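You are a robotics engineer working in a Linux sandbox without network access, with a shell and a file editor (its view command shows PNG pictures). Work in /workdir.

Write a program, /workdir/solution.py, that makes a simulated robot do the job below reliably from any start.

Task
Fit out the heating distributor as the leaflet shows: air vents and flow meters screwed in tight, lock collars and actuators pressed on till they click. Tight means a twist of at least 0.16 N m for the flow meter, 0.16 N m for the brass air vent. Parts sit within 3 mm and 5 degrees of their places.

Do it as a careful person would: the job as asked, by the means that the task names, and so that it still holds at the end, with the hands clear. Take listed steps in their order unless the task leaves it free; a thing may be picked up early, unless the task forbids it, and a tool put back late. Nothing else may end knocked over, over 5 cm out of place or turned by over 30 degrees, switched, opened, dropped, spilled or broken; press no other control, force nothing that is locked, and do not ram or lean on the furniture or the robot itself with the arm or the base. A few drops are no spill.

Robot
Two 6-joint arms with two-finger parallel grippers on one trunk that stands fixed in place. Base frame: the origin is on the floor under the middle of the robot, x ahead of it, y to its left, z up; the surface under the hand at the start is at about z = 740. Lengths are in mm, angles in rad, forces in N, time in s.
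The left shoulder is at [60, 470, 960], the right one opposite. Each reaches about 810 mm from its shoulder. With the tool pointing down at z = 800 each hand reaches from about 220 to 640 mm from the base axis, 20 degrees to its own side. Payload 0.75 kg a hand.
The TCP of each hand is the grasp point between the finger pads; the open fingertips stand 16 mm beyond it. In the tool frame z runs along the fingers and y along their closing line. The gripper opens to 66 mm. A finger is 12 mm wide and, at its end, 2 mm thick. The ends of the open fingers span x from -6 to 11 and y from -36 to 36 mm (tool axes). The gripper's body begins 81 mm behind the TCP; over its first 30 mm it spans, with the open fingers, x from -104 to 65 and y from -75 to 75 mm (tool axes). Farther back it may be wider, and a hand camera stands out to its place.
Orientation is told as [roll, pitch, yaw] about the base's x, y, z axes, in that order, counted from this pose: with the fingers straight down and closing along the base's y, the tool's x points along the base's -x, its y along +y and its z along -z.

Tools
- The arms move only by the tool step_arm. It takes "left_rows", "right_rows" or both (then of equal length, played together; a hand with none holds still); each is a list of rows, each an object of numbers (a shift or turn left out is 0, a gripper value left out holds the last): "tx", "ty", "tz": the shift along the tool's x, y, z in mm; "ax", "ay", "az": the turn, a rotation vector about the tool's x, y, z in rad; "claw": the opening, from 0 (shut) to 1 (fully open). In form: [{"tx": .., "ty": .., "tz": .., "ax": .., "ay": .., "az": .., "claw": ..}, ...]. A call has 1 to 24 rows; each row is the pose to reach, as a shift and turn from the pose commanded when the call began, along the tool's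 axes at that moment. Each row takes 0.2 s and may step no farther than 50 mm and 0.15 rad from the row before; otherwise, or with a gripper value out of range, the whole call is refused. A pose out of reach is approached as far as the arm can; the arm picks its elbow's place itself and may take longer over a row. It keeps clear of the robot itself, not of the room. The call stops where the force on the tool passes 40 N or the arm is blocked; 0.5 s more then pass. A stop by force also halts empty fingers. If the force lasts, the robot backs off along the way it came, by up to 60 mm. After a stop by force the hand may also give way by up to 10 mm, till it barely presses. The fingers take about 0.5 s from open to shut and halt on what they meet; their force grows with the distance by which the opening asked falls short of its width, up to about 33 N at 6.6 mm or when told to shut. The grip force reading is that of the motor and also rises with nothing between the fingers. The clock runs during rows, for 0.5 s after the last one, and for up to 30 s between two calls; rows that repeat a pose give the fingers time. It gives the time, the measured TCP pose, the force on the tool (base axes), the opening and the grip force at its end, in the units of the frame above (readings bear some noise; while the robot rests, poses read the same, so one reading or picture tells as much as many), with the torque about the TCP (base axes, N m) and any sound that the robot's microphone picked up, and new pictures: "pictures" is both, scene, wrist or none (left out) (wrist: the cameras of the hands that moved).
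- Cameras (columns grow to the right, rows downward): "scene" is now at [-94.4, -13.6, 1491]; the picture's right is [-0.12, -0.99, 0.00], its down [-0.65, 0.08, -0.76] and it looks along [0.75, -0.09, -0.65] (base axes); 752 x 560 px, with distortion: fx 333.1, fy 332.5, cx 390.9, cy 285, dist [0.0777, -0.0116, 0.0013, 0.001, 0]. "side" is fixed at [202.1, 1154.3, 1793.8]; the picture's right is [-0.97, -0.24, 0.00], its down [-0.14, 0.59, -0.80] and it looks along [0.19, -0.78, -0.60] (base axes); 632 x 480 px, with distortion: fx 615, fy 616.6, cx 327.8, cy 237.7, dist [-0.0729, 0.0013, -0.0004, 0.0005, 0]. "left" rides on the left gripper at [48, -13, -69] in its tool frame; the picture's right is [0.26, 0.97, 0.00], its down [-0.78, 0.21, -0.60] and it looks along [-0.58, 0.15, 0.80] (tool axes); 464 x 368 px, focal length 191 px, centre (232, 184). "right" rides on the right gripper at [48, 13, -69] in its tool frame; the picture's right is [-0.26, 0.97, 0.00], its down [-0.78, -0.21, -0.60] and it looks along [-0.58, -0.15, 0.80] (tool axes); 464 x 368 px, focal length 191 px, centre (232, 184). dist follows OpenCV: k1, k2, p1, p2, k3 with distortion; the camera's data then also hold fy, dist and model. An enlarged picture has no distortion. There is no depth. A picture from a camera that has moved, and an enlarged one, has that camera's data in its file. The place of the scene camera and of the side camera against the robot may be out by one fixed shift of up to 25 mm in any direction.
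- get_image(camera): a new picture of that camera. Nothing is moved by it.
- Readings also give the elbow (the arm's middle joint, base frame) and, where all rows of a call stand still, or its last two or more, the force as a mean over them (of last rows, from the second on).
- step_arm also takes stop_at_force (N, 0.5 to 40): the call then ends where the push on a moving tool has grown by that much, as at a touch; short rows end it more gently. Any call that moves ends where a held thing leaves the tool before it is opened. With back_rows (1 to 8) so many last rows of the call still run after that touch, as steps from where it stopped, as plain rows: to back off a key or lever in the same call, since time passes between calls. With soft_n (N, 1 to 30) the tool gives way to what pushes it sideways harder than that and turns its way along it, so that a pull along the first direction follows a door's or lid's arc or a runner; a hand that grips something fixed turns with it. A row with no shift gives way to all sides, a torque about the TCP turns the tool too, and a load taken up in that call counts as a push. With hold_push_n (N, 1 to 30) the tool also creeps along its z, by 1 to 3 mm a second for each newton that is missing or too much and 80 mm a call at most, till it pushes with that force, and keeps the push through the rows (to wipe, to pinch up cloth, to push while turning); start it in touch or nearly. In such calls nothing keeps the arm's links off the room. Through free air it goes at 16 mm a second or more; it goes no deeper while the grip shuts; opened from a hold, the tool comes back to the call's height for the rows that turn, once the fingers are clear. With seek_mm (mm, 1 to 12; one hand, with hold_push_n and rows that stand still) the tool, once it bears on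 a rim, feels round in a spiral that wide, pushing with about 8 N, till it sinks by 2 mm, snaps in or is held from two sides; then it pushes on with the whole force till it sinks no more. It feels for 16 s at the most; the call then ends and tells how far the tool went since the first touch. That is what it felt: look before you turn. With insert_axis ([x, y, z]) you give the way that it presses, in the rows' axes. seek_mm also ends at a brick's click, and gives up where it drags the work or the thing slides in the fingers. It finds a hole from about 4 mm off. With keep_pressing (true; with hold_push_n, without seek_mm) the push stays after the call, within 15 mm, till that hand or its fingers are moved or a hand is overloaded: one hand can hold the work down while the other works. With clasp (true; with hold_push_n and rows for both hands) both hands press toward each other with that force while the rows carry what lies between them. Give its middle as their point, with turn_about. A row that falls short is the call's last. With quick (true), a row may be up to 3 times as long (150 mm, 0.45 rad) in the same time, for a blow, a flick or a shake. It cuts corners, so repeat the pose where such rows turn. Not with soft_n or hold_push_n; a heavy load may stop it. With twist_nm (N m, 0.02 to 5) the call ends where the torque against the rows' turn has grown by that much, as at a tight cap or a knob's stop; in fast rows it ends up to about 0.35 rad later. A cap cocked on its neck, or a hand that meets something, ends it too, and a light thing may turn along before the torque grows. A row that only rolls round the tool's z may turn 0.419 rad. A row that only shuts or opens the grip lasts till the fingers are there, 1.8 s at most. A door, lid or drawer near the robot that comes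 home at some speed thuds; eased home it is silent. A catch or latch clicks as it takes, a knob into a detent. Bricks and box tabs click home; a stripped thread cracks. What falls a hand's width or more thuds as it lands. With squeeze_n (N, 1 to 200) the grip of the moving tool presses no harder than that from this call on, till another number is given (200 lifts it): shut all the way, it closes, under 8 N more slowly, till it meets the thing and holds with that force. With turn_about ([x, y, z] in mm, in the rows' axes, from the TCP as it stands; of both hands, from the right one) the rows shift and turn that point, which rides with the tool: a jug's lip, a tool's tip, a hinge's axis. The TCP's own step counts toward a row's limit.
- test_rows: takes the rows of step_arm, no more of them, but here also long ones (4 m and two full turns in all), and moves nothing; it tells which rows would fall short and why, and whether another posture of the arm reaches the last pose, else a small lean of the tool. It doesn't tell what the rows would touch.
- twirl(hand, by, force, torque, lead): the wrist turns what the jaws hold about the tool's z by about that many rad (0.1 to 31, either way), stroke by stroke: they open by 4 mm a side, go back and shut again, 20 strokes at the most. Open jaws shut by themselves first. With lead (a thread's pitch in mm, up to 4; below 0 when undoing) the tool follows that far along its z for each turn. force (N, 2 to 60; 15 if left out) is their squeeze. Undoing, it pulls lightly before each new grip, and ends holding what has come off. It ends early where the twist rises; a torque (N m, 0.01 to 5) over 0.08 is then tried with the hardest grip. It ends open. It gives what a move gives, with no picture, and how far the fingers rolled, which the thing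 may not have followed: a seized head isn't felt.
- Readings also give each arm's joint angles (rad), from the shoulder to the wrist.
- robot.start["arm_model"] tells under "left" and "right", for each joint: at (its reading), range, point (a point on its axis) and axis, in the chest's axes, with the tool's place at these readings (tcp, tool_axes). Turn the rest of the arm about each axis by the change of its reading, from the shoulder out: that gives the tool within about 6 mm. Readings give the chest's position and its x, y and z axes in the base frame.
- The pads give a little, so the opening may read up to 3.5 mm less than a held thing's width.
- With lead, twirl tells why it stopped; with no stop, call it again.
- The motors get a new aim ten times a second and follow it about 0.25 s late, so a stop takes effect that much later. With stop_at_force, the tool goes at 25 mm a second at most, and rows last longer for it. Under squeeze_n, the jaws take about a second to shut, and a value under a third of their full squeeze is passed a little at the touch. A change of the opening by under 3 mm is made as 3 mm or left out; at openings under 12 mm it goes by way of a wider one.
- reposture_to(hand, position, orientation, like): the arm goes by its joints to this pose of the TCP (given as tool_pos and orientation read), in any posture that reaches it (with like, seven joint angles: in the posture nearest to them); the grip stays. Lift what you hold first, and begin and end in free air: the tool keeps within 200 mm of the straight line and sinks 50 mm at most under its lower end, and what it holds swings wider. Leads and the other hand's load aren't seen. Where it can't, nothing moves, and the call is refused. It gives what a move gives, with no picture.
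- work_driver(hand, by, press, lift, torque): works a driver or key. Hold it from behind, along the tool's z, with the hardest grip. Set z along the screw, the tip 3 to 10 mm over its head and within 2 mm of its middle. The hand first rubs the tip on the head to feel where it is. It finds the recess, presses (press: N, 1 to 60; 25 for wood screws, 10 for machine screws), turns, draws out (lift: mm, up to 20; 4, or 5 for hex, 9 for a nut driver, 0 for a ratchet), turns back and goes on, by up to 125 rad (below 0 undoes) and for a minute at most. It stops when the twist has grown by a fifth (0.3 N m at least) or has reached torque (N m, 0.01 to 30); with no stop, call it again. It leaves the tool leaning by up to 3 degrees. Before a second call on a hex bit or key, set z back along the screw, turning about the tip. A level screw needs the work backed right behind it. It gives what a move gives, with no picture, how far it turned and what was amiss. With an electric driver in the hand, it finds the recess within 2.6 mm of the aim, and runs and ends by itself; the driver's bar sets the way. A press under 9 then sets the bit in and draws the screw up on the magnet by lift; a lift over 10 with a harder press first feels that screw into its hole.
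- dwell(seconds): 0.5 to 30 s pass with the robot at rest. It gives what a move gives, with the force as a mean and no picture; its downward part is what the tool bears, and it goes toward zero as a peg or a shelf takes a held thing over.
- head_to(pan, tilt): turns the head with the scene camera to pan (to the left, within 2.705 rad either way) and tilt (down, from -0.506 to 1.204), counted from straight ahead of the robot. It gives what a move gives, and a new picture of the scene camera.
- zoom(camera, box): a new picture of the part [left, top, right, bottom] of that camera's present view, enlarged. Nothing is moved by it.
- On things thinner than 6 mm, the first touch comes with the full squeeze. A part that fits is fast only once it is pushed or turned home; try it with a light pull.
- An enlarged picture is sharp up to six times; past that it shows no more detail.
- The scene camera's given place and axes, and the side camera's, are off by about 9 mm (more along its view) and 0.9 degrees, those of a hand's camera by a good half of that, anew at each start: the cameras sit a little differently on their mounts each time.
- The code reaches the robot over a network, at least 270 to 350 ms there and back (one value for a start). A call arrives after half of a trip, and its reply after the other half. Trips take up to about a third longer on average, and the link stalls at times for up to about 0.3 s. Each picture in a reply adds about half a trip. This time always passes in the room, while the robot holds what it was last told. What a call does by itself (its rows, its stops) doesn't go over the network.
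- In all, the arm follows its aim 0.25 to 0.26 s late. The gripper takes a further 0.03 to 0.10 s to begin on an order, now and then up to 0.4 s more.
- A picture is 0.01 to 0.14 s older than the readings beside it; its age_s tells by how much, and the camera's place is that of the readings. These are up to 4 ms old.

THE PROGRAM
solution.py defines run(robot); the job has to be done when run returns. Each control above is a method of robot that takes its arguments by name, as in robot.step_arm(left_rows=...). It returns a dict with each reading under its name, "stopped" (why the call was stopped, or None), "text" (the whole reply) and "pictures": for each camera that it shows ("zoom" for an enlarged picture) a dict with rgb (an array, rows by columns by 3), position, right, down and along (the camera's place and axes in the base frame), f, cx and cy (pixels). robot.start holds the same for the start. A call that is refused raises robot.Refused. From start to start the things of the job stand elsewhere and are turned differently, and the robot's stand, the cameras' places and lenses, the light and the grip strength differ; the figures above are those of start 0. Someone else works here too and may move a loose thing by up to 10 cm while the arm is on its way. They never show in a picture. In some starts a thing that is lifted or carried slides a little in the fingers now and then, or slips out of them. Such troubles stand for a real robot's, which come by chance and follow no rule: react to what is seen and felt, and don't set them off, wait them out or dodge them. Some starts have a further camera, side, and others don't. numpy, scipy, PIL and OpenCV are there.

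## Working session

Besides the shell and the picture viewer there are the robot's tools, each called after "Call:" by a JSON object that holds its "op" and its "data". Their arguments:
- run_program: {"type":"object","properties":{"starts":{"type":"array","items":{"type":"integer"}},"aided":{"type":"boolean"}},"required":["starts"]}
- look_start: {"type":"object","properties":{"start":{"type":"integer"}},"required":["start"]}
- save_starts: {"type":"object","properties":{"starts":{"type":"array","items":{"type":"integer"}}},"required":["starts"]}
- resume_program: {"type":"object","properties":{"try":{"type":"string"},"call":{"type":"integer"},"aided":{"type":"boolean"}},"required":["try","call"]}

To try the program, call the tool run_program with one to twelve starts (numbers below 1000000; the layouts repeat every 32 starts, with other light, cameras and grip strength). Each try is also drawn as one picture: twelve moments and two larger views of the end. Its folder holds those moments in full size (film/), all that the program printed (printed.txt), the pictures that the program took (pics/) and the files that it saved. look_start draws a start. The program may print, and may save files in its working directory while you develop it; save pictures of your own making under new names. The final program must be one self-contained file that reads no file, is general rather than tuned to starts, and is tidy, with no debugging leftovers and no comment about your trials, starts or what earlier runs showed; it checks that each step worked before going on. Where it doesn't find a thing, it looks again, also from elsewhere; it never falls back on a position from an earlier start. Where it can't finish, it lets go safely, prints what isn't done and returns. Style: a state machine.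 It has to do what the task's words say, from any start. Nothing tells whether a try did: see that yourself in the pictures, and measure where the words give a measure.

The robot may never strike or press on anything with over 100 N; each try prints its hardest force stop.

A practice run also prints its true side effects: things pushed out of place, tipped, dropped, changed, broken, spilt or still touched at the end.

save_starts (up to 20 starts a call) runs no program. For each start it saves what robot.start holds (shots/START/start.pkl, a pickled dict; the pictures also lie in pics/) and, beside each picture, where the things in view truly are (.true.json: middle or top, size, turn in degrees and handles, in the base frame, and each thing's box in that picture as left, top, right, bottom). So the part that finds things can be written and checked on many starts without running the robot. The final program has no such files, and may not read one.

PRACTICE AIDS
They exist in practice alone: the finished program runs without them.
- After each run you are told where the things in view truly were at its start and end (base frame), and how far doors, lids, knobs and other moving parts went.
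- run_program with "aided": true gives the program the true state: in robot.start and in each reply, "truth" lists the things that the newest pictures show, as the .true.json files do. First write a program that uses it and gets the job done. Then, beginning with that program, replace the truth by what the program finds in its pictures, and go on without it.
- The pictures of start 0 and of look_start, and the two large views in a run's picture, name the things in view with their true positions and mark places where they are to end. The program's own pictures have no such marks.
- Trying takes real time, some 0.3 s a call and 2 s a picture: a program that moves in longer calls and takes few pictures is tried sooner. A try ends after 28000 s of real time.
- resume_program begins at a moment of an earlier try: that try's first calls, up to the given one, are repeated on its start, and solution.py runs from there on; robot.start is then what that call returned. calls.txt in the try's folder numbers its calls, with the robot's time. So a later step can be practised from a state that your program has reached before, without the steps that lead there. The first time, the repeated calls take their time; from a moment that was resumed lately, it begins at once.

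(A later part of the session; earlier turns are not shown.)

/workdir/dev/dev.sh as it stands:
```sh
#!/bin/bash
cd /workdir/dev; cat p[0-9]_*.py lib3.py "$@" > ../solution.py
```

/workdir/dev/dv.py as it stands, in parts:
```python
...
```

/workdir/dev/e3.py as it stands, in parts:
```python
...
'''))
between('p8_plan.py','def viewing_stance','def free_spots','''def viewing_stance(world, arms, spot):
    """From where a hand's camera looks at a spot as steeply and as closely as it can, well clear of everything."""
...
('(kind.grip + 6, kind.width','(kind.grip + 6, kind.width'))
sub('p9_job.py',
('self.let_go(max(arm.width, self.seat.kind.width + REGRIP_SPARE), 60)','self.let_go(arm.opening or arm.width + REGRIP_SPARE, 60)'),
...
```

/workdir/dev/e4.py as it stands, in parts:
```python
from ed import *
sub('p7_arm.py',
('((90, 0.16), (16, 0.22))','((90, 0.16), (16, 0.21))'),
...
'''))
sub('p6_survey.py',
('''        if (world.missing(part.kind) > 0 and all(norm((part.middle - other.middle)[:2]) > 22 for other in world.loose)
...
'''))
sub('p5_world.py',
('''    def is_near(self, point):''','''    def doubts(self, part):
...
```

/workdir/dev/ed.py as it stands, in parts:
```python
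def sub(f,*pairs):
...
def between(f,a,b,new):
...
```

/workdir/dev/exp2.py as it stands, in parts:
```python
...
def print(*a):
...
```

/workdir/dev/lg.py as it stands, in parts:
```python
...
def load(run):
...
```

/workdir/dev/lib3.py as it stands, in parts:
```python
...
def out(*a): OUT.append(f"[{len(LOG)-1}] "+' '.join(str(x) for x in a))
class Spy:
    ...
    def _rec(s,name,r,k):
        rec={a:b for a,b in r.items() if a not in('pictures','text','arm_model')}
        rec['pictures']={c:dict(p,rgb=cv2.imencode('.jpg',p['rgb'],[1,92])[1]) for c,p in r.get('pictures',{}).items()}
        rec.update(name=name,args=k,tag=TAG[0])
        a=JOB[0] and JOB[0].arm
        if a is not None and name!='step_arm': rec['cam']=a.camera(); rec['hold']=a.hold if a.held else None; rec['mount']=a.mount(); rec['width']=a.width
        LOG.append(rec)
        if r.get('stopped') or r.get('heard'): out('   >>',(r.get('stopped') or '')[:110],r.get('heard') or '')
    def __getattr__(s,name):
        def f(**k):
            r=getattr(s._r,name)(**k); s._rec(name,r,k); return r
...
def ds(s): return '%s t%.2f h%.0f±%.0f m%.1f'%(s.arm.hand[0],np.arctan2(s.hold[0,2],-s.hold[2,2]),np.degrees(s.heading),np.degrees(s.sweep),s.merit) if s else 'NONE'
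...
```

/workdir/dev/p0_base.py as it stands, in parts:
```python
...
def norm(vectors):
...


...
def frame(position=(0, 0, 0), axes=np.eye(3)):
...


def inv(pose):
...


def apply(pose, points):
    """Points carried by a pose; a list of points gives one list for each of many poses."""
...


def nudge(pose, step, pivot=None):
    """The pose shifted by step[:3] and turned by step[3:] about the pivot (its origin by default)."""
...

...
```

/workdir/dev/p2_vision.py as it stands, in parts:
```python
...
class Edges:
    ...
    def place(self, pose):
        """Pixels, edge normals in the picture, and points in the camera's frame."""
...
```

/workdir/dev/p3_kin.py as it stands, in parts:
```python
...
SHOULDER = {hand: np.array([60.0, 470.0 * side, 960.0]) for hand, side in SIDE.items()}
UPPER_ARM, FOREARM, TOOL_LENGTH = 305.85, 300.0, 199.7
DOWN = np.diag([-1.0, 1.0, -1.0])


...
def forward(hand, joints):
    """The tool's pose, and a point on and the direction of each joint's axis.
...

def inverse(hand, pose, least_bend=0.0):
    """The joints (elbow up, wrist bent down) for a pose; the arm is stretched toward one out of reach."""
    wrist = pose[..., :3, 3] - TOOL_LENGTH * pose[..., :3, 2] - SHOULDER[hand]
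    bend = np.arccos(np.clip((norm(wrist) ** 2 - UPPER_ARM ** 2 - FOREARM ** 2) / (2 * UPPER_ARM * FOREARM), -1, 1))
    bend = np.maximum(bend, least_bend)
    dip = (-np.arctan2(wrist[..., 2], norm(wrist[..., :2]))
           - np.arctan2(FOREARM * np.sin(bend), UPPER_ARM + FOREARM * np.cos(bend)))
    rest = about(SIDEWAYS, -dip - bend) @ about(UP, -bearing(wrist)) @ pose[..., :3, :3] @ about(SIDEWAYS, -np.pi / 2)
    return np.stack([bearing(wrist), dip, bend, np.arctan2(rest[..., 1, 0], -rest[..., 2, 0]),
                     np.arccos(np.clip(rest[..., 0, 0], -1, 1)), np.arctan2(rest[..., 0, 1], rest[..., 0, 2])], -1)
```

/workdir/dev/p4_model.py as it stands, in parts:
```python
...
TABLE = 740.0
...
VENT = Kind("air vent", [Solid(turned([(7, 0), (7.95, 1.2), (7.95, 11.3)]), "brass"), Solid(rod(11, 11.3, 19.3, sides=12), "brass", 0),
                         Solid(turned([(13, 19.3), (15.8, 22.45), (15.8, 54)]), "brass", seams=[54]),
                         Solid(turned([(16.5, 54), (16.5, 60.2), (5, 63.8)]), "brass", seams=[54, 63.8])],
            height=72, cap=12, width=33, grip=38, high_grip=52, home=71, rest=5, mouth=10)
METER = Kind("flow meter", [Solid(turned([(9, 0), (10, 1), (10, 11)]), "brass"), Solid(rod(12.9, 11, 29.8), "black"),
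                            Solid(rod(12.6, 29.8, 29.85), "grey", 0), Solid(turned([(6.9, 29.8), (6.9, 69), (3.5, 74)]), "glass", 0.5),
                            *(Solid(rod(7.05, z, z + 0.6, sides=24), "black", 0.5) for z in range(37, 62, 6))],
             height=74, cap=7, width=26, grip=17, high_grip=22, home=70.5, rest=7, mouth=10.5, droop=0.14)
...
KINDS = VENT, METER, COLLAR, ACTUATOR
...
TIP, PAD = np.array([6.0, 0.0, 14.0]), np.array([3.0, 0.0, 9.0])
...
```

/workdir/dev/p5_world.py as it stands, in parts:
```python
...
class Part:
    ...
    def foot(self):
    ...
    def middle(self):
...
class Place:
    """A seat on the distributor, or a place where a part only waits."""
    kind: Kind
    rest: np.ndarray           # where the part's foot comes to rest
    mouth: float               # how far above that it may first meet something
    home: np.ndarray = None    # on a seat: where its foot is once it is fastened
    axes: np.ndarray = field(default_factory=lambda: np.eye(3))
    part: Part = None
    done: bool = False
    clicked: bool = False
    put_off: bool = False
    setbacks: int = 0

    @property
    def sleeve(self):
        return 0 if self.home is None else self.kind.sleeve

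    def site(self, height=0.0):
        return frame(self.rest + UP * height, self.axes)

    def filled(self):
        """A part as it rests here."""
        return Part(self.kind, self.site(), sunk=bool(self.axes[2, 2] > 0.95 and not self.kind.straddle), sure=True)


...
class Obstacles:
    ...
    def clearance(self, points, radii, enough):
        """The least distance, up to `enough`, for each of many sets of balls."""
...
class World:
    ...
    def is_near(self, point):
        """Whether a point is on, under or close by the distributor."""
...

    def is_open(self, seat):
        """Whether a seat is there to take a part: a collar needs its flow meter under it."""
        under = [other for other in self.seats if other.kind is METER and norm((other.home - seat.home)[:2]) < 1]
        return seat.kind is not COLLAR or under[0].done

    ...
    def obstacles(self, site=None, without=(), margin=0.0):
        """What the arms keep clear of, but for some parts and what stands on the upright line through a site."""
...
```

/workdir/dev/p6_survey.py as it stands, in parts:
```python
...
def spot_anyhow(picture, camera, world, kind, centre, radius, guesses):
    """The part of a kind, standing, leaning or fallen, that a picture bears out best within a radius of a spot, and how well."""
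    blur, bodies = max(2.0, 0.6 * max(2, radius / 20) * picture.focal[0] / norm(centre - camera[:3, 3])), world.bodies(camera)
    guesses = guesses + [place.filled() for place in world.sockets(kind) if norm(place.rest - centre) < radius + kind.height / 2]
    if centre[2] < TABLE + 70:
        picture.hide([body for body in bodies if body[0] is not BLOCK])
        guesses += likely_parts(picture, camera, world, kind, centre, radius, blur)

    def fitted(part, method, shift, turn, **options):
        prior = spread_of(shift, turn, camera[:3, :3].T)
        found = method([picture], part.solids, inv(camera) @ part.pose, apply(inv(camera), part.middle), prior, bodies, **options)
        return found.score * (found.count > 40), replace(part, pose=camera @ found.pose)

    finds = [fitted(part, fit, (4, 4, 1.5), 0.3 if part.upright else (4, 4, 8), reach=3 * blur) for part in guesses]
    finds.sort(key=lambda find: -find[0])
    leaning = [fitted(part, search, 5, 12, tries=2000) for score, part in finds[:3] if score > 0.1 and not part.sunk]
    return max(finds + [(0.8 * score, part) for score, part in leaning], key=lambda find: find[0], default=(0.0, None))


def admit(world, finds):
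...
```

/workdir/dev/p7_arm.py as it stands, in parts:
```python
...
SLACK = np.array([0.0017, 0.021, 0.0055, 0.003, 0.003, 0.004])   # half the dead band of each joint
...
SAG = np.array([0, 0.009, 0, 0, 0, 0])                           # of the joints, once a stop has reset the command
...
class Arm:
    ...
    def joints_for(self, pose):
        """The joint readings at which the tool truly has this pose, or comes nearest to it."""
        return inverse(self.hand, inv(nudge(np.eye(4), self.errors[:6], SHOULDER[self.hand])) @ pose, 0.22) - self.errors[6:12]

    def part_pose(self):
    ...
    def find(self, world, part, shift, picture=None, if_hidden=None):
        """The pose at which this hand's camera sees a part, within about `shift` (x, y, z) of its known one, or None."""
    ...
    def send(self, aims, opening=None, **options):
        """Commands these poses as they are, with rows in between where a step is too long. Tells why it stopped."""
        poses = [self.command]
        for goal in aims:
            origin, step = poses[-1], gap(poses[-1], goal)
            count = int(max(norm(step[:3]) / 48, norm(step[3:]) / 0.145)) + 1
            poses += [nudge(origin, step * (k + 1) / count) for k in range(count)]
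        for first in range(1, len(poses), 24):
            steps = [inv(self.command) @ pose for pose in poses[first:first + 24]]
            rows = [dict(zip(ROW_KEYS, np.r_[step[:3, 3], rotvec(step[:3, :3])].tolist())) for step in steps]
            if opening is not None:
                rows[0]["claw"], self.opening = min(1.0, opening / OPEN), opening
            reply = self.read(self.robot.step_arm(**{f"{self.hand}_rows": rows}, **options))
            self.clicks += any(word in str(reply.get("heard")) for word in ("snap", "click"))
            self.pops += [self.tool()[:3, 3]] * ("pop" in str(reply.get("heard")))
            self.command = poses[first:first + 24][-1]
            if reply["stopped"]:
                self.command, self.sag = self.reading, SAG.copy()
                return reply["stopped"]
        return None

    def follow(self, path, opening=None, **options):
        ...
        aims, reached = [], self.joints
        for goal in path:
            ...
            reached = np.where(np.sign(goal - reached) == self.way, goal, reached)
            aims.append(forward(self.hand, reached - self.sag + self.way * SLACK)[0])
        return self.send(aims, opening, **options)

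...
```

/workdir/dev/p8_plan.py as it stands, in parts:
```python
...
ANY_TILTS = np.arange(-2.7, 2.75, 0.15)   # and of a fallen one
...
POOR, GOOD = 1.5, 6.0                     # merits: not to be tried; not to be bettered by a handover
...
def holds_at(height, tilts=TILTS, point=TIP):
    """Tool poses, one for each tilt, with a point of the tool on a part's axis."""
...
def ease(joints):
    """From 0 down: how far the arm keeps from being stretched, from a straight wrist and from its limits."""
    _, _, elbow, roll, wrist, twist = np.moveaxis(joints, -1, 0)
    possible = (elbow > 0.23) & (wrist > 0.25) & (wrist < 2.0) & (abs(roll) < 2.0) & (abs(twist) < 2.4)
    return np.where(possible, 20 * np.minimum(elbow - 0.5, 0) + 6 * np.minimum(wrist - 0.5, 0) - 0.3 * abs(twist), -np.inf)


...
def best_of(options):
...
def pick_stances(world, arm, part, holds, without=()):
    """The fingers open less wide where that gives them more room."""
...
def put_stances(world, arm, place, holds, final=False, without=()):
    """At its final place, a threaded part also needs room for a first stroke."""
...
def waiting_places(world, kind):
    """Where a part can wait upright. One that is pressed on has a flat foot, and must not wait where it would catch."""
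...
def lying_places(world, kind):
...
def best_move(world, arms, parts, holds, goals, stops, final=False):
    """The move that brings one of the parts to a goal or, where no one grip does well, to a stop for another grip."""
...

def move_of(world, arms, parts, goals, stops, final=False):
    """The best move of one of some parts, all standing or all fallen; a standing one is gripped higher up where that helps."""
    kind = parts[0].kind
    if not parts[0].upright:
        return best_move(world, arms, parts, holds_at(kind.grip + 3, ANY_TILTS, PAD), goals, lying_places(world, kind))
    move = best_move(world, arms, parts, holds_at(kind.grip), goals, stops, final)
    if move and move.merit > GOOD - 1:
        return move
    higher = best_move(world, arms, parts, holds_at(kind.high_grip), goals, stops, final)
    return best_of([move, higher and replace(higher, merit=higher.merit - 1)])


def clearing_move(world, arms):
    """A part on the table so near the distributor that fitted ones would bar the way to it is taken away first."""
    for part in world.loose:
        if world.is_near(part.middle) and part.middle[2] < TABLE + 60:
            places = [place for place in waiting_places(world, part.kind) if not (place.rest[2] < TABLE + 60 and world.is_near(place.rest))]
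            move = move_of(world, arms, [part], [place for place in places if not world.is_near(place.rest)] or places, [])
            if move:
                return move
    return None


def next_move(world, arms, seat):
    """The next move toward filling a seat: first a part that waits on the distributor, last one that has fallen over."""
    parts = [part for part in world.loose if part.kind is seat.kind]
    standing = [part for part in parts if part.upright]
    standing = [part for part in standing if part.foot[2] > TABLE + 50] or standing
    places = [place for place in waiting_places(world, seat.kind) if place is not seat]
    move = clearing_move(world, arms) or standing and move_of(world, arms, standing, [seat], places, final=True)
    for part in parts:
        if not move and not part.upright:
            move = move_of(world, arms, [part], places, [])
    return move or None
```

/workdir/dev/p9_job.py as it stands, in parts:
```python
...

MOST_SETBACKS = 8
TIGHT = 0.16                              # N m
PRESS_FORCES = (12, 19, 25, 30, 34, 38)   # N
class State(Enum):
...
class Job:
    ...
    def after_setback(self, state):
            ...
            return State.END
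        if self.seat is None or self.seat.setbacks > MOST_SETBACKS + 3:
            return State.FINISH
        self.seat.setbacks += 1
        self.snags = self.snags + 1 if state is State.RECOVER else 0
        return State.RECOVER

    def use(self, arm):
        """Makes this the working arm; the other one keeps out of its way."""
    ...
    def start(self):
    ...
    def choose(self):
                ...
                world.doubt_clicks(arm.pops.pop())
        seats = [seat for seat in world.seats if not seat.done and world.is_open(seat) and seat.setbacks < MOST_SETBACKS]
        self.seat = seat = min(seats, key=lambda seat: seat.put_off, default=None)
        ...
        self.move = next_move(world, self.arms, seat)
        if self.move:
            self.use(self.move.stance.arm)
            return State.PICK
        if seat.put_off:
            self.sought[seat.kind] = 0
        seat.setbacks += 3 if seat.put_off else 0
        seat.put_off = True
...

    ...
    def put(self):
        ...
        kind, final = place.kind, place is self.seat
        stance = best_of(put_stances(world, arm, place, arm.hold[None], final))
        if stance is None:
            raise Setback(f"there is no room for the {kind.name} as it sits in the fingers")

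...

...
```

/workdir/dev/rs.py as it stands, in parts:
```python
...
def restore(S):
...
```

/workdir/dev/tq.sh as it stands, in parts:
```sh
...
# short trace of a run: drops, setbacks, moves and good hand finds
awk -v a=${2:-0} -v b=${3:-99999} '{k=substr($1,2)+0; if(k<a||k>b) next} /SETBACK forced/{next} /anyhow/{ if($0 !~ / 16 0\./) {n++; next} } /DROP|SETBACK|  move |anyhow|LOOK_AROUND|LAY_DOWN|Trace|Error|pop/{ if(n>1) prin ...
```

```bash
cd /workdir/dev; export OMP_NUM_THREADS=1 OPENBLAS_NUM_THREADS=1; python3 - <<'E'
import pickle,glob
s=pickle.load(open(sorted(glob.glob('/workdir/shots/*/start.pkl'))[0],'rb'))
m=s['arm_model']['right']
for k,v in m.items():
    if k=='joints':
        for j in v: print(j)
    else: print(k,v)
E
cat > q9.py <<'E'
from rs import *
import pickle
def pose(r,h): return frame(r[h+'_tool_pos'],Rotation.from_euler('xyz',r[h+'_orientation']).as_matrix()@DOWN)
for d,idx in (('017_start5',(38,50)),('018_start3',(1058,)),('020_start1',(104,)),('020_start7',(131,133)),('021_start2',(1240,)),('023_start5',(1370,1375,1463))):
    L=pickle.load(open(f'/workdir/runs/{d}/log.pkl','rb'))
    for i in idx:
        r=L[i]; k=[k for k in r if 'reach' in k][0]; h=k.split()[0]
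        print(d,i,r[k][7:45],r[h+'_joint angles'],inverse(h,pose(r,h)))
E
python3 q9.py
```

```text
at [0.70825, 0.12531, 0.0, 1.45892, -0.00087, 1.5687, 0.70162]
range [[-3.05433, 3.05433], [-1.81514, 1.22173], [0.0, 0.0], [0.03491, 3.10669], [-3.05433, 3.05433], [-1.8326, 2.19911], [-3.05433, 3.05433]]
point [[60.0, -470.0, -48.1], [60.0, -470.0, 0.0], [60.0, -470.0, 0.0], [133.3, -407.2, 290.2], [285.2, -277.1, 287.5], [361.2, -212.1, 286.2], [360.4, -212.9, 181.5]]
axis [[0.0, 0.0, 1.0], [-0.6505, 0.7595, 0.0], [0.0, 0.0, 0.0], [-0.6505, 0.7595, 0.0], [0.7595, 0.6504, -0.0133], [-0.6505, 0.7595, -0.0009], [-0.008, -0.0081, -0.9999]]
slides [False, False, False, False, False, False, False]
tcp [359.7, -213.7, 86.5]
tool_axes [[-1.0, -0.0057, 0.0072], [-0.0058, 1.0, -0.008], [-0.0072, -0.0081, -0.9999]]
017_start5 38 row 1: joint 2 at its end (1 is at the [1.162, 1.229, 0.0, 0.611, -1.045, 0.565, 1.307] [ 1.16 -0.15  0.42 -1.05  0.56  1.31]
017_start5 50 row 4: the arm is stretched; short by  [1.162, 1.152, 0.0, 0.251, -0.648, 0.815, 0.813] [ 1.16 -0.21  0.04 -0.64  0.82  0.81]
018_start3 1058 (row 24: the arm is stretched; short b [0.49, 1.068, 0.0, 0.216, 0.541, 1.447, -0.866] [ 0.49 -0.32  0.06  0.54  1.43 -0.87]
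020_start1 104 row 3: joint 5 at its end (1 is at the [0.201, 1.134, 0.0, 0.461, 0.051, 2.197, 0.059] [ 0.2  -0.24  0.27  0.05  2.19  0.06]
020_start7 131 (row 11: joint 2, 5 at its end (1 is a [0.649, 1.19, 0.0, 0.585, -0.049, 2.19, -0.009] [ 0.65 -0.19  0.39 -0.05  2.19 -0.01]
020_start7 133 row 3: joint 5 at its end (1 is at the [0.649, 1.08, 0.0, 0.691, -0.047, 2.192, -0.003] [ 0.65 -0.29  0.5  -0.05  2.19 -0.  ]
021_start2 1240 row 1: joint 2 at its end (1 is at the [-0.108, 1.208, 0.0, 0.716, 0.878, 1.374, -1.909] [ 0.11 -0.16  0.51 -0.88  1.38  1.91]
023_start5 1370 (row 16: joint 5 at its end (1 is at t [0.284, 0.325, 0.0, 0.89, 0.834, 2.183, 0.398] [ 0.28 -1.05  0.7   0.83  2.18  0.4 ]
023_start5 1375 row 6: the arm is stretched; short by  [0.29, 0.674, 0.0, 0.251, 0.853, 2.121, 0.515] [ 0.29 -0.7   0.05  0.85  2.12  0.52]
023_start5 1463 row 9: joint 2 at its end (1 is at the [-1.271, 1.178, 0.0, 0.265, 0.529, 1.473, -2.592] [-1.27 -0.21  0.09  0.53  1.46 -2.6 ]
```

```bash
cd /workdir/dev; export OMP_NUM_THREADS=1 OPENBLAS_NUM_THREADS=1; mkdir -p bak3; cp p[0-9]_*.py bak3/; cat ed.py t3.py; python3 - <<'E'
from ed import *
sub('p3_kin.py',('''DOWN = np.diag([-1.0, 1.0, -1.0])
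''','''JOINT_LIMITS = np.array([(-3.0, -3.1, 0.21, -3.0, -1.8, -3.0), (3.0, -0.17, 2.8, 3.0, 2.17, 3.0)])
DOWN = np.diag([-1.0, 1.0, -1.0])
'''),
('''def inverse(hand, pose, least_bend=0.0):''','''def inverse(hand, pose, least_bend=0.0):'''))
sub('p7_arm.py',('''        return inverse(self.hand, inv(nudge(np.eye(4), self.errors[:6], SHOULDER[self.hand])) @ pose, 0.22) - self.errors[6:12]
''','''        joints = inverse(self.hand, inv(nudge(np.eye(4), self.errors[:6], SHOULDER[self.hand])) @ pose, 0.22)
        return np.clip(joints - self.errors[6:12], *JOINT_LIMITS)
'''),
('''            if reply["stopped"]:
                self.command, self.sag = self.reading, SAG.copy()
                return reply["stopped"]
''','''            if reply["stopped"] or "out of reach" in reply["text"]:
                self.command, self.sag = self.reading, SAG.copy()
                return reply["stopped"] or "a pose is out of reach"
'''),
('''            aims.append(forward(self.hand, reached - self.sag + self.way * SLACK)[0])''',
'''            aims.append(forward(self.hand, np.clip(reached - self.sag + self.way * SLACK, *JOINT_LIMITS))[0])'''))
sub('p8_plan.py',('''    _, _, elbow, roll, wrist, twist = np.moveaxis(joints, -1, 0)
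    possible = (elbow > 0.23) & (wrist > 0.25) & (wrist < 2.0) & (abs(roll) < 2.0) & (abs(twist) < 2.4)
    return np.where(possible, 20 * np.minimum(elbow - 0.5, 0) + 6 * np.minimum(wrist - 0.5, 0) - 0.3 * abs(twist), -np.inf)
''','''    _, dip, elbow, roll, wrist, twist = np.moveaxis(joints, -1, 0)
    possible = (dip < -0.19) & (elbow > 0.23) & (wrist > 0.25) & (wrist < 2.0) & (abs(roll) < 2.0) & (abs(twist) < 2.4)
    strain = 20 * np.maximum(dip + 0.26, 0) + 20 * np.maximum(0.5 - elbow, 0) + 6 * np.maximum(0.5 - wrist, 0) + 0.3 * abs(twist)
    return np.where(possible, -strain, -np.inf)
'''))
E
python3 t3.py 2 11 5 0m 2>&1 | cut -c1-260
```

```text
def sub(f,*pairs):
    s=open(f).read()
    for a,b in pairs:
        assert s.count(a)==1,(f,a,s.count(a))
        s=s.replace(a,b)
    open(f,'w').write(s)
def between(f,a,b,new):
    s=open(f).read(); i=s.index(a); j=s.index(b,i) if b else len(s)
    open(f,'w').write(s[:i]+new+s[j:])
from t1 import *
def mirrored(w):
    M=frame((550,0,0),about(UP,np.pi))@frame((-550,0,0))
    v=World(M@w.distributor); v.leaflet=M@w.leaflet; v.block=M@w.block
    v.loose=[Part(p.kind,frame((M@p.pose)[:3,3]),p.sunk) for p in w.loose]
    return v
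def plan(w,arms,verbose=False):
    res=[]
    for seat in w.seats:
        out=[]; ms=[]
        for hop in range(3):
            m=next_move(w,arms,seat)
            if not m: out.append('NO MOVE'); ms.append('NO'); break
            w.loose.remove(m.part)
            put=best_of(put_stances(w,m.stance.arm,m.place,m.stance.hold[None],m.place is seat))
            out.append(f'{m.part.foot[:2].round()} {ds(m.stance)} -> {m.place.rest[:2].round()} {ds(put)}')
            ms.append('%.0f'%min(m.stance.merit,put.merit))
            m.part.pose=m.place.site()
            if m.place is seat:
                seat.part=m.part; f=fastening_stance(w,arms,seat); out.append('F '+ds(f)); ms.append('F%.0f'%f.merit if f else 'FNO'); m.part.pose=frame(seat.home); seat.done=True; break
            w.loose.append(m.part)
        if verbose: print(' ',seat.kind.name[:5],' | '.join(out))
        res.append(seat.kind.name.split()[-1][0]+':'+','.join(ms))
    return res
if __name__=='__main__':
    arms=[FakeArm(h) for h in SIDE]
    for a in sys.argv[1:]:
        n=int(a.strip('mv')); w=world_of(n)
        if 'm' in a: w=mirrored(w)
        t0=time.time(); lf=apply(inv(w.distributor),w.leaflet[:3,3])[:2].round()
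        print(a,lf,' '.join(plan(w,arms,'v' in a)),'%.0fs'%(time.time()-t0),flush=True)
2 [245. -34.] v:8,8,7,F9 v:7,8,F8 m:7,5,F2 m:6,F6 m:7,F7 c:9,9,F9 c:8,F8 c:7,F9 a:9,F9 a:8,F9 a:8,F9 61s
11 [274. 101.] v:8,7,F9 v:8,7,F8 m:8,5,F3 m:5,F5 m:7,F7 c:9,9,F9 c:8,F8 c:9,F9 a:9,F9 a:8,F9 a:8,F9 58s
5 [239.  98.] v:9,9,8,F8 v:9,9,F9 m:7,F7 m:8,F8 m:8,F8 c:8,F9 c:8,F9 c:8,F9 a:8,F9 a:8,F9 a:6,F9 40s
0m [267. -81.] v:7,9,8 v:8,8,F8 m:8,4,F3 m:6,F6 m:7,F7 c:9,9,F9 c:8,F8 c:7,F9 a:9,F9 a:9,F9 a:9,F9 72s
```

```bash
cd /workdir/dev; export OMP_NUM_THREADS=1 OPENBLAS_NUM_THREADS=1; sed -i 's/for hop in range(3)/for hop in range(5)/' t3.py; (python3 t3.py 0mv 2>&1 | cut -c1-330 | head -4) & (python3 t3.py 2v 2>&1 | cut -c1-330 | head -6 > o1.txt); wait; cat o1.txt; cat t1.py | head -30
```

```text
  air v [ 533. -171.] r t0.6 h95±0 m6.8 -> [600. -45.] r t0.6 h40±0 m8.8 | [549. 188.] l t0.5 h-75±0 m8.6 -> [412. -25.] l t0.5 h-95±0 m8.7 | [609. 183.] l t0.4 h-80±0 m8.4 -> [400. 400.] l t0.4 h-70±0 m8.2 | [ 468. -204.] r t1.0 h-50±0 m7.3 -> [600.  65.] r t1.0 h35±0 m7.2 | [600.  65.] l t0.5 h-35±0 m8.9 -> [500. 132.] l t0.5 
  air v [ 476. -274.] r t1.0 h-65±0 m7.3 -> [600.  65.] r t1.0 h35±0 m7.2 | [600.  65.] l t0.5 h-35±0 m8.9 -> [600. 132.] l t0.5 h-30±35 m8.1 | F l t0.5 h-30±35 m8.1
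  flow  [600. -45.] r t1.0 h-10±0 m7.5 -> [600.  65.] r t1.0 h45±10 m3.8 | F l t0.7 h-10±10 m0.4
  flow  [ 540. -231.] r t0.8 h-30±0 m6.8 -> [600.  10.] r t0.8 h40±20 m6.3 | F r t0.8 h40±20 m6.3
  air v [558. 164.] l t0.3 h5±0 m8.4 -> [375. 375.] l t0.3 h40±0 m8.1 | [ 502. -232.] r t0.8 h-30±0 m7.8 -> [600.  10.] r t0.8 h40±0 m8.4 | [600.  10.] l t0.7 h-40±0 m8.6 -> [500. 132.] l t0.7 h20±35 m7.2 | F l t0.5 h-40±50 m8.6
  air v [ 493. -302.] r t1.0 h-70±0 m7.3 -> [600.  65.] r t1.0 h35±0 m7.2 | [600.  65.] l t0.5 h-35±0 m8.9 -> [600. 132.] l t0.5 h-30±35 m8.1 | F l t0.5 h-30±35 m8.1
  flow  [ 573. -217.] r t0.7 h-10±0 m7.6 -> [600.  10.] r t0.7 h40±0 m7.2 | [600.  10.] l t0.7 h-40±0 m8.6 -> [600.  65.] l t0.7 h-5±10 m5.2 | F l t0.7 h-5±10 m1.6
  flow  [ 565. -276.] r t0.8 h-35±0 m6.8 -> [600.  10.] r t0.8 h40±20 m6.3 | F r t0.8 h40±20 m6.3
  flow  [ 557. -336.] r t0.7 h-20±0 m7.6 -> [600. -45.] r t0.7 h40±35 m7.2 | F r t0.7 h40±35 m7.3
  lock  [646. 374.] l t0.5 h10±0 m8.8 -> [500.  10.] l t0.5 h-45±0 m9.0 | [500.  10.] r t0.6 h45±0 m8.8 -> [600. -45.] r t0.6 h40±0 m8.8 | F r t0.6 h40±0 m8.8
from dv import *
import time
class FakeArm(Arm):
    def __init__(s,hand): s.hand=hand; s.errors=np.zeros(18); s.held=None; s.failures=[]
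KEY={'vent':VENT,'meter':METER,'collar':COLLAR,'actuator':ACTUATOR}
def world_of(n):
    L=load(f'/workdir/runs/{13+n//10:03d}_start{n}'); tr=[r['truth'] for r in L if r['tag']=='wide'][0]
    w=World(frame((550,-10,740)) if n not in (2,11) else frame((550,10,740),about(UP,np.pi)))
    R=pickle.load(open(f'/tmp/s5_{n}.pkl','rb')); w.leaflet=level(R['leaflet']) if n!=11 else frame((275.6,-90.7,740),about(UP,np.radians(179)))
    for t in tr:
        for k,kind in KEY.items():
            if k in t['name']: w.loose.append(Part(kind,frame((*t['centre'][:2],t['foot_top_z'][0])),kind in(VENT,METER)))
    v=np.mean([p.foot for p in w.loose if p.kind is VENT],0); m=np.mean([p.foot for p in w.loose if p.kind is METER],0)
    w.block=level(frame((v+m)/2,about(UP,bearing(v-m))))
    return w
def ds(s): return '%s t%.1f h%.0f±%.0f m%.1f'%(s.arm.hand[0],np.arccos(-s.hold[2,2]),np.degrees(s.heading),np.degrees(s.sweep),s.merit) if s else 'NONE'
if __name__=='__main__':
  arms=[FakeArm(h) for h in SIDE]
  for n in map(int,sys.argv[1:]):
    w=world_of(n); print('start',n)
    for seat in w.seats:
        t0=time.time(); out=[]
        for hop in range(3):
            m=next_move(w,arms,seat)
            if not m: out.append('NO MOVE'); break
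            w.loose.remove(m.part)
            put=best_of(put_stances(w,m.stance.arm,m.place,m.stance.hold[None],m.place is seat))
            out.append(f'{m.part.foot[:2].round()} {ds(m.stance)} -> {m.place.rest[:2].round()} {ds(put)}')
            m.part.pose=m.place.site()
            if m.place is seat: seat.part=m.part; out.append('F '+ds(fastening_stance(w,arms,seat))); m.part.pose=frame(seat.home); seat.done=True; break
```

View /workdir/start0/pics/000_scene.png

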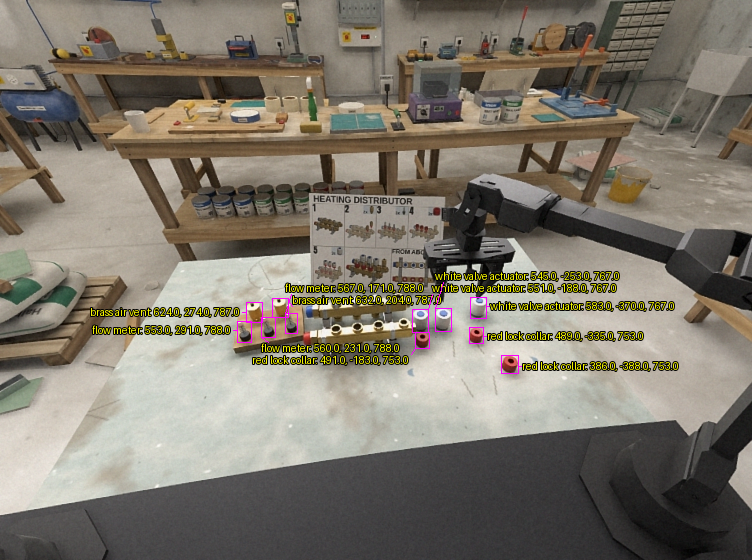

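```bash
cd /workdir/dev; export OMP_NUM_THREADS=1 OPENBLAS_NUM_THREADS=1; python3 - <<'E'
from ed import *
between('p8_plan.py','def move_of(',None,'''def move_of(world, arms, parts, goals, stops, final=False):
    """The best move of one of some parts, all standing or all fallen. It is gripped higher up where that helps."""
    kind, move = parts[0].kind, None
    for height, cost in ((kind.grip, 0), (kind.high_grip, 1)):
        if not (move and move.merit > GOOD - 1):
            if parts[0].upright:
                other = best_move(world, arms, parts, holds_at(height), goals, stops, final)
            else:
                other = best_move(world, arms, parts, holds_at(height + 3, ANY_TILTS, PAD), goals, lying_places(world, kind))
            move = best_of([move, other and replace(other, merit=other.merit - cost)])
    return move


def gets_barred(world, arms, part):
    """Whether a part on the table is so near the distributor that the parts fitted before it would bar the way to it."""
    if not world.is_near(part.middle) or part.middle[2] > TABLE + 60:
        return False
    later = copy.copy(world)
    later.loose = []
    later.seats = [replace(seat, part=seat.filled()) for seat in world.seats if KINDS.index(seat.kind) <= KINDS.index(part.kind)]
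    return not part.upright or all(stance.merit < GOOD for arm in arms for stance in pick_stances(later, arm, part, holds_at(part.kind.grip)))


def clearing_move(world, arms, seat):
    """A part that would get barred is taken away first."""
    for part in world.loose:
        if gets_barred(world, arms, part):
            places = [place for place in waiting_places(world, part.kind) if place.rest[2] > TABLE + 60 or not world.is_near(place.rest)]
            move = move_of(world, arms, [part], [place for place in places if not world.is_near(place.rest)] or places, [])
            if move:
                return move
    return None


def next_move(world, arms, seat):
    """The next move toward filling a seat: first a part that waits on the distributor, last one that has fallen over."""
    parts = [part for part in world.loose if part.kind is seat.kind]
    standing = [part for part in parts if part.upright]
    standing = [part for part in standing if part.foot[2] > TABLE + 50] or standing
    places = [place for place in waiting_places(world, seat.kind) if place is not seat]
    move = clearing_move(world, arms) or standing and move_of(world, arms, standing, [seat], places, final=True)
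    for part in parts:
        if not move and not part.upright:
            move = move_of(world, arms, [part], places + [seat], [])
    return move or None
''')
sub('p8_plan.py',('def clearing_move(world, arms, seat):','def clearing_move(world, arms):'))
sub('p9_job.py',('''        stance = best_of(put_stances(world, arm, place, arm.hold[None], final))
        if stance is None:''','''        stance = best_of(put_stances(world, arm, place, arm.hold[None], final and self.move.part.upright))
        if stance is None:'''))
sub('p6_survey.py',('''    leaning = [fitted(part, search, 5, 12, tries=2000) for score, part in finds[:3] if score > 0.1 and not part.sunk]
    return max(finds + [(0.8 * score, part) for score, part in leaning], key=lambda find: find[0], default=(0.0, None))
''','''    leaning = [fitted(part, search, 5, 12, tries=2000) for score, part in finds[:3] if score > 0.1 and not part.sunk]
    finds += [(0.8 * score, part) for score, part in leaning if world.bears(part)]
    return max(finds, key=lambda find: find[0], default=(0.0, None))
'''))
sub('p5_world.py',('''    def is_open(self, seat):''','''    def bears(self, part):
        """Whether a part can be at rest as it is: it touches the table or something on it, and is sunk in neither."""
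        points = apply(part.pose, part.kind.skin)
        room = self.obstacles(without=[part]).clearance(points[None], np.zeros(len(points)), 10)[0]
        return room < 4 and points[:, 2].min() > TABLE - 5

    def is_open(self, seat):'''))
E
(python3 t3.py 0m 0 3 2>&1 | cut -c1-330 ) & (python3 t3.py 2 11 1 2>&1 | cut -c1-330  > o1.txt); wait; cat o1.txt; cat q6.py
```

```text
0m [267. -81.] v:7,9,F9 v:7,8,F8 m:4,F0 m:6,F6 m:7,F7 c:9,9,F9 c:8,F8 c:NO a:9,F9 a:9,F9 a:9,F9 145s
0 [267. -81.] v:9,8,F8 v:9,9,F9 m:7,F7 m:8,F8 m:9,F8 c:8,F9 c:8,F9 c:7,F9 a:9,9,F9 a:8,F9 a:6,F9 122s
3 [241.  -3.] v:9,8,F8 v:9,9,F9 m:7,F7 m:8,F8 m:8,F8 c:8,F9 c:8,F9 c:8,F9 a:9,9,F9 a:8,F9 a:6,F9 69s
2 [245. -34.] v:8,8,7,F9 v:7,8,F8 m:7,5,F2 m:6,F6 m:7,F7 c:9,9,F9 c:8,F8 c:7,F9 a:9,F9 a:8,F9 a:8,F9 63s
11 [274. 101.] v:8,7,F9 v:8,7,F8 m:8,5,F3 m:5,F5 m:7,F7 c:9,9,F9 c:8,F8 c:9,F9 a:9,F9 a:8,F9 a:8,F9 66s
1 [231. 104.] v:9,8,F8 v:9,9,F9 m:7,F7 m:8,F8 m:9,F8 c:8,F9 c:8,F9 c:8,F9 a:9,9,F9 a:8,F9 a:6,F9 88s
from rs import *
L=load('/workdir/runs/023_start3'); S=[r['jobs']['choose'] for r in L[690:] if 'choose' in r.get('jobs',{})][0]; w,arms=restore(S); a=arms[0]
p=[p for p in w.loose if p.kind is VENT][0]; H=holds_at(41,ANY_TILTS,PAD); print(w.leaflet[:2,3],w.block[:2,3],p.pose[:3,3])
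ob=w.obstacles(None,[p])
for t,h in zip(ANY_TILTS,H):
    poses=p.pose@frame(axes=about(UP,HEADINGS))@h; ok=(abs(poses[:,2,1])<0.1)&(poses[:,2,2]<0)
    if not ok.any() or abs(t)<1: continue
    j=a.joints_for(poses[ok]); print('%.2f'%t,ease(j).round(1),ease(a.joints_for(raised(poses[ok],25))).round(1),ob.clearance(*a.balls(j,43),9).round(1),j[0].round(2))
p=[p for p in w.loose if p.kind is METER][0]; H=holds_at(20,ANY_TILTS,PAD)
f=lambda v:' '.join('%2.0f'%x if np.isfinite(x) else ' .' for x in v)
print('              ',f(abs(ANY_TILTS)*10))
for pl in lying_places(w,METER)[8:]:
    print(pl.rest[:2].round(),'%4.0f'%np.degrees(bearing(pl.axes[:,2])),f([s.merit for s in put_stances(w,a,pl,H,False,[p])]))
```

```bash
cd /workdir/dev; export OMP_NUM_THREADS=1 OPENBLAS_NUM_THREADS=1; python3 - <<'E'
from ed import *
between('p8_plan.py','def gets_barred(',None,'''def gets_barred(world, arms, part):
    """Whether a part on the table is so near the distributor that the parts fitted before it would bar the way to it."""
    if not world.is_near(part.middle) or part.middle[2] > TABLE + 60:
        return False
    later, rank = copy.copy(world), KINDS.index(part.kind)
    later.loose = [other for other in world.loose if KINDS.index(other.kind) > rank]
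    later.seats = [replace(seat, part=seat.filled()) for seat in world.seats if KINDS.index(seat.kind) <= rank]
    return not part.upright or all(stance.merit < GOOD for arm in arms for stance in pick_stances(later, arm, part, holds_at(part.kind.grip)))


def clearing_move(world, arms, parts):
    """A move that takes one of some parts out of the way."""
    for part in parts:
        places = [place for place in waiting_places(world, part.kind) if place.rest[2] > TABLE + 60 or not world.is_near(place.rest)]
        move = move_of(world, arms, [part], [place for place in places if not world.is_near(place.rest)] or places, [])
        if move:
            return move
    return None


def next_move(world, arms, seat):
    """The next move toward filling a seat.

    Parts that would get barred are cleared away first. Then comes a part that waits on the distributor, another that stands,
    one that has fallen over; where none can be got at, their neighbours are cleared away.
    """
    parts = [part for part in world.loose if part.kind is seat.kind]
    standing = [part for part in parts if part.upright]
    standing = [part for part in standing if part.foot[2] > TABLE + 50] or standing
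    places = [place for place in waiting_places(world, seat.kind) if place is not seat]
    move = clearing_move(world, arms, [part for part in world.loose if gets_barred(world, arms, part)])
    move = move or standing and move_of(world, arms, standing, [seat], places, final=True)
    for part in parts:
        if not move and not part.upright:
            move = move_of(world, arms, [part], places + [seat], [])
    return move or clearing_move(world, arms, [other for other in world.loose if other.kind.straddle and other not in parts
                                               and any(norm(other.middle - part.middle) < 85 for part in parts)])
''')
sub('p5_world.py',('    setbacks: int = 0\n','    effort: int = 0            # the moves and the setbacks that it has cost\n'))
sub('p9_job.py',('MOST_SETBACKS = 8\n','MOST_EFFORT = 20\n'),
('''        if self.seat is None or self.seat.setbacks > MOST_SETBACKS + 3:
            return State.FINISH
        self.seat.setbacks += 1
''','''        if self.seat is None or self.seat.effort > MOST_EFFORT + 4:
            return State.FINISH
        self.seat.effort += 1
'''),
('seat.setbacks < MOST_SETBACKS]','seat.effort < MOST_EFFORT]'),
('''        if self.move:
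            self.use(self.move.stance.arm)
''','''        if self.move:
            seat.effort += 1
            self.use(self.move.stance.arm)
'''),
('seat.setbacks += 3 if seat.put_off else 0','seat.effort += 7 if seat.put_off else 0'))
sub('lib3.py',("if r.get('stopped') or r.get('heard'): out('   >>',(r.get('stopped') or '')[:110],r.get('heard') or '')",
"if r.get('stopped') or r.get('heard'): out('   >>',(r.get('stopped') or '')[:110],r.get('heard') or '')\n        for x in r:\n            if 'out of reach' in x: out('   >> REACH',r[x][:80])"))
E
sed -i 's/LAY_DOWN|Trace/LAY_DOWN|REACH|Trace/' tq.sh
cat > q6.py <<'E'
from rs import *
L=load('/workdir/runs/023_start3')
import time
for lo in (550,690):
    S=[r['jobs']['choose'] for r in L[lo:] if 'choose' in r.get('jobs',{})][0]; w,arms=restore(S)
    print([(p.kind.name[:5],p.foot.round(),p.upright) for p in w.loose if not p.upright])
    for kind in (VENT,METER):
        seat=[s for s in w.seats if s.kind is kind and not s.done]
        if seat:
            t=time.time(); m=next_move(w,arms,seat[0]); print(kind.name,m and (m.part.foot,ds(m.stance),m.place.rest,m.place.axes[2,2],m.merit),time.time()-t)
E
(python3 t3.py 0m 2>&1 | cut -c1-330 ) & python3 q6.py; wait
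```

```text
[('air v', array([583., 156., 755.]), np.False_), ('flow ', array([365., 331., 756.]), np.False_)]
air vent (array([583.33, 155.66, 754.72]), 'l t1.80 h10±0 m1.8', array([509.15,  27.41, 811.  ]), np.float64(1.0), np.float64(1.285804827079263)) 20.349642276763916
flow meter (array([364.92, 330.63, 756.49]), 'l t-2.25 h-170±0 m8.6', array([413.41, 399.09, 756.93]), np.float64(-0.1395431146442365), np.float64(7.683602970920515)) 6.304275035858154
[('air v', array([583., 156., 755.]), np.False_), ('flow ', array([365., 331., 756.]), np.False_), ('lock ', array([ 543., -273.,  766.]), np.False_)]
air vent (array([583.33, 155.66, 754.72]), 'l t1.80 h10±0 m1.8', array([509.15,  27.41, 811.  ]), np.float64(1.0), np.float64(0.9072680643536437)) 18.949036598205566
flow meter (array([364.92, 330.63, 756.49]), 'l t-2.25 h-170±0 m8.6', array([413.41, 399.09, 756.93]), np.float64(-0.1395431146442365), np.float64(7.685742567688103)) 7.074985504150391
0m [267. -81.] v:7,9,F9 v:7,8,F8 m:4,F0 m:6,F6 m:7,F7 c:9,9,F9 c:8,F8 c:9,7,7,F9 a:9,F9 a:9,F9 a:9,F9 313s
```

```bash
cd /workdir/dev; ./dev.sh
```

```text
(no output)
```

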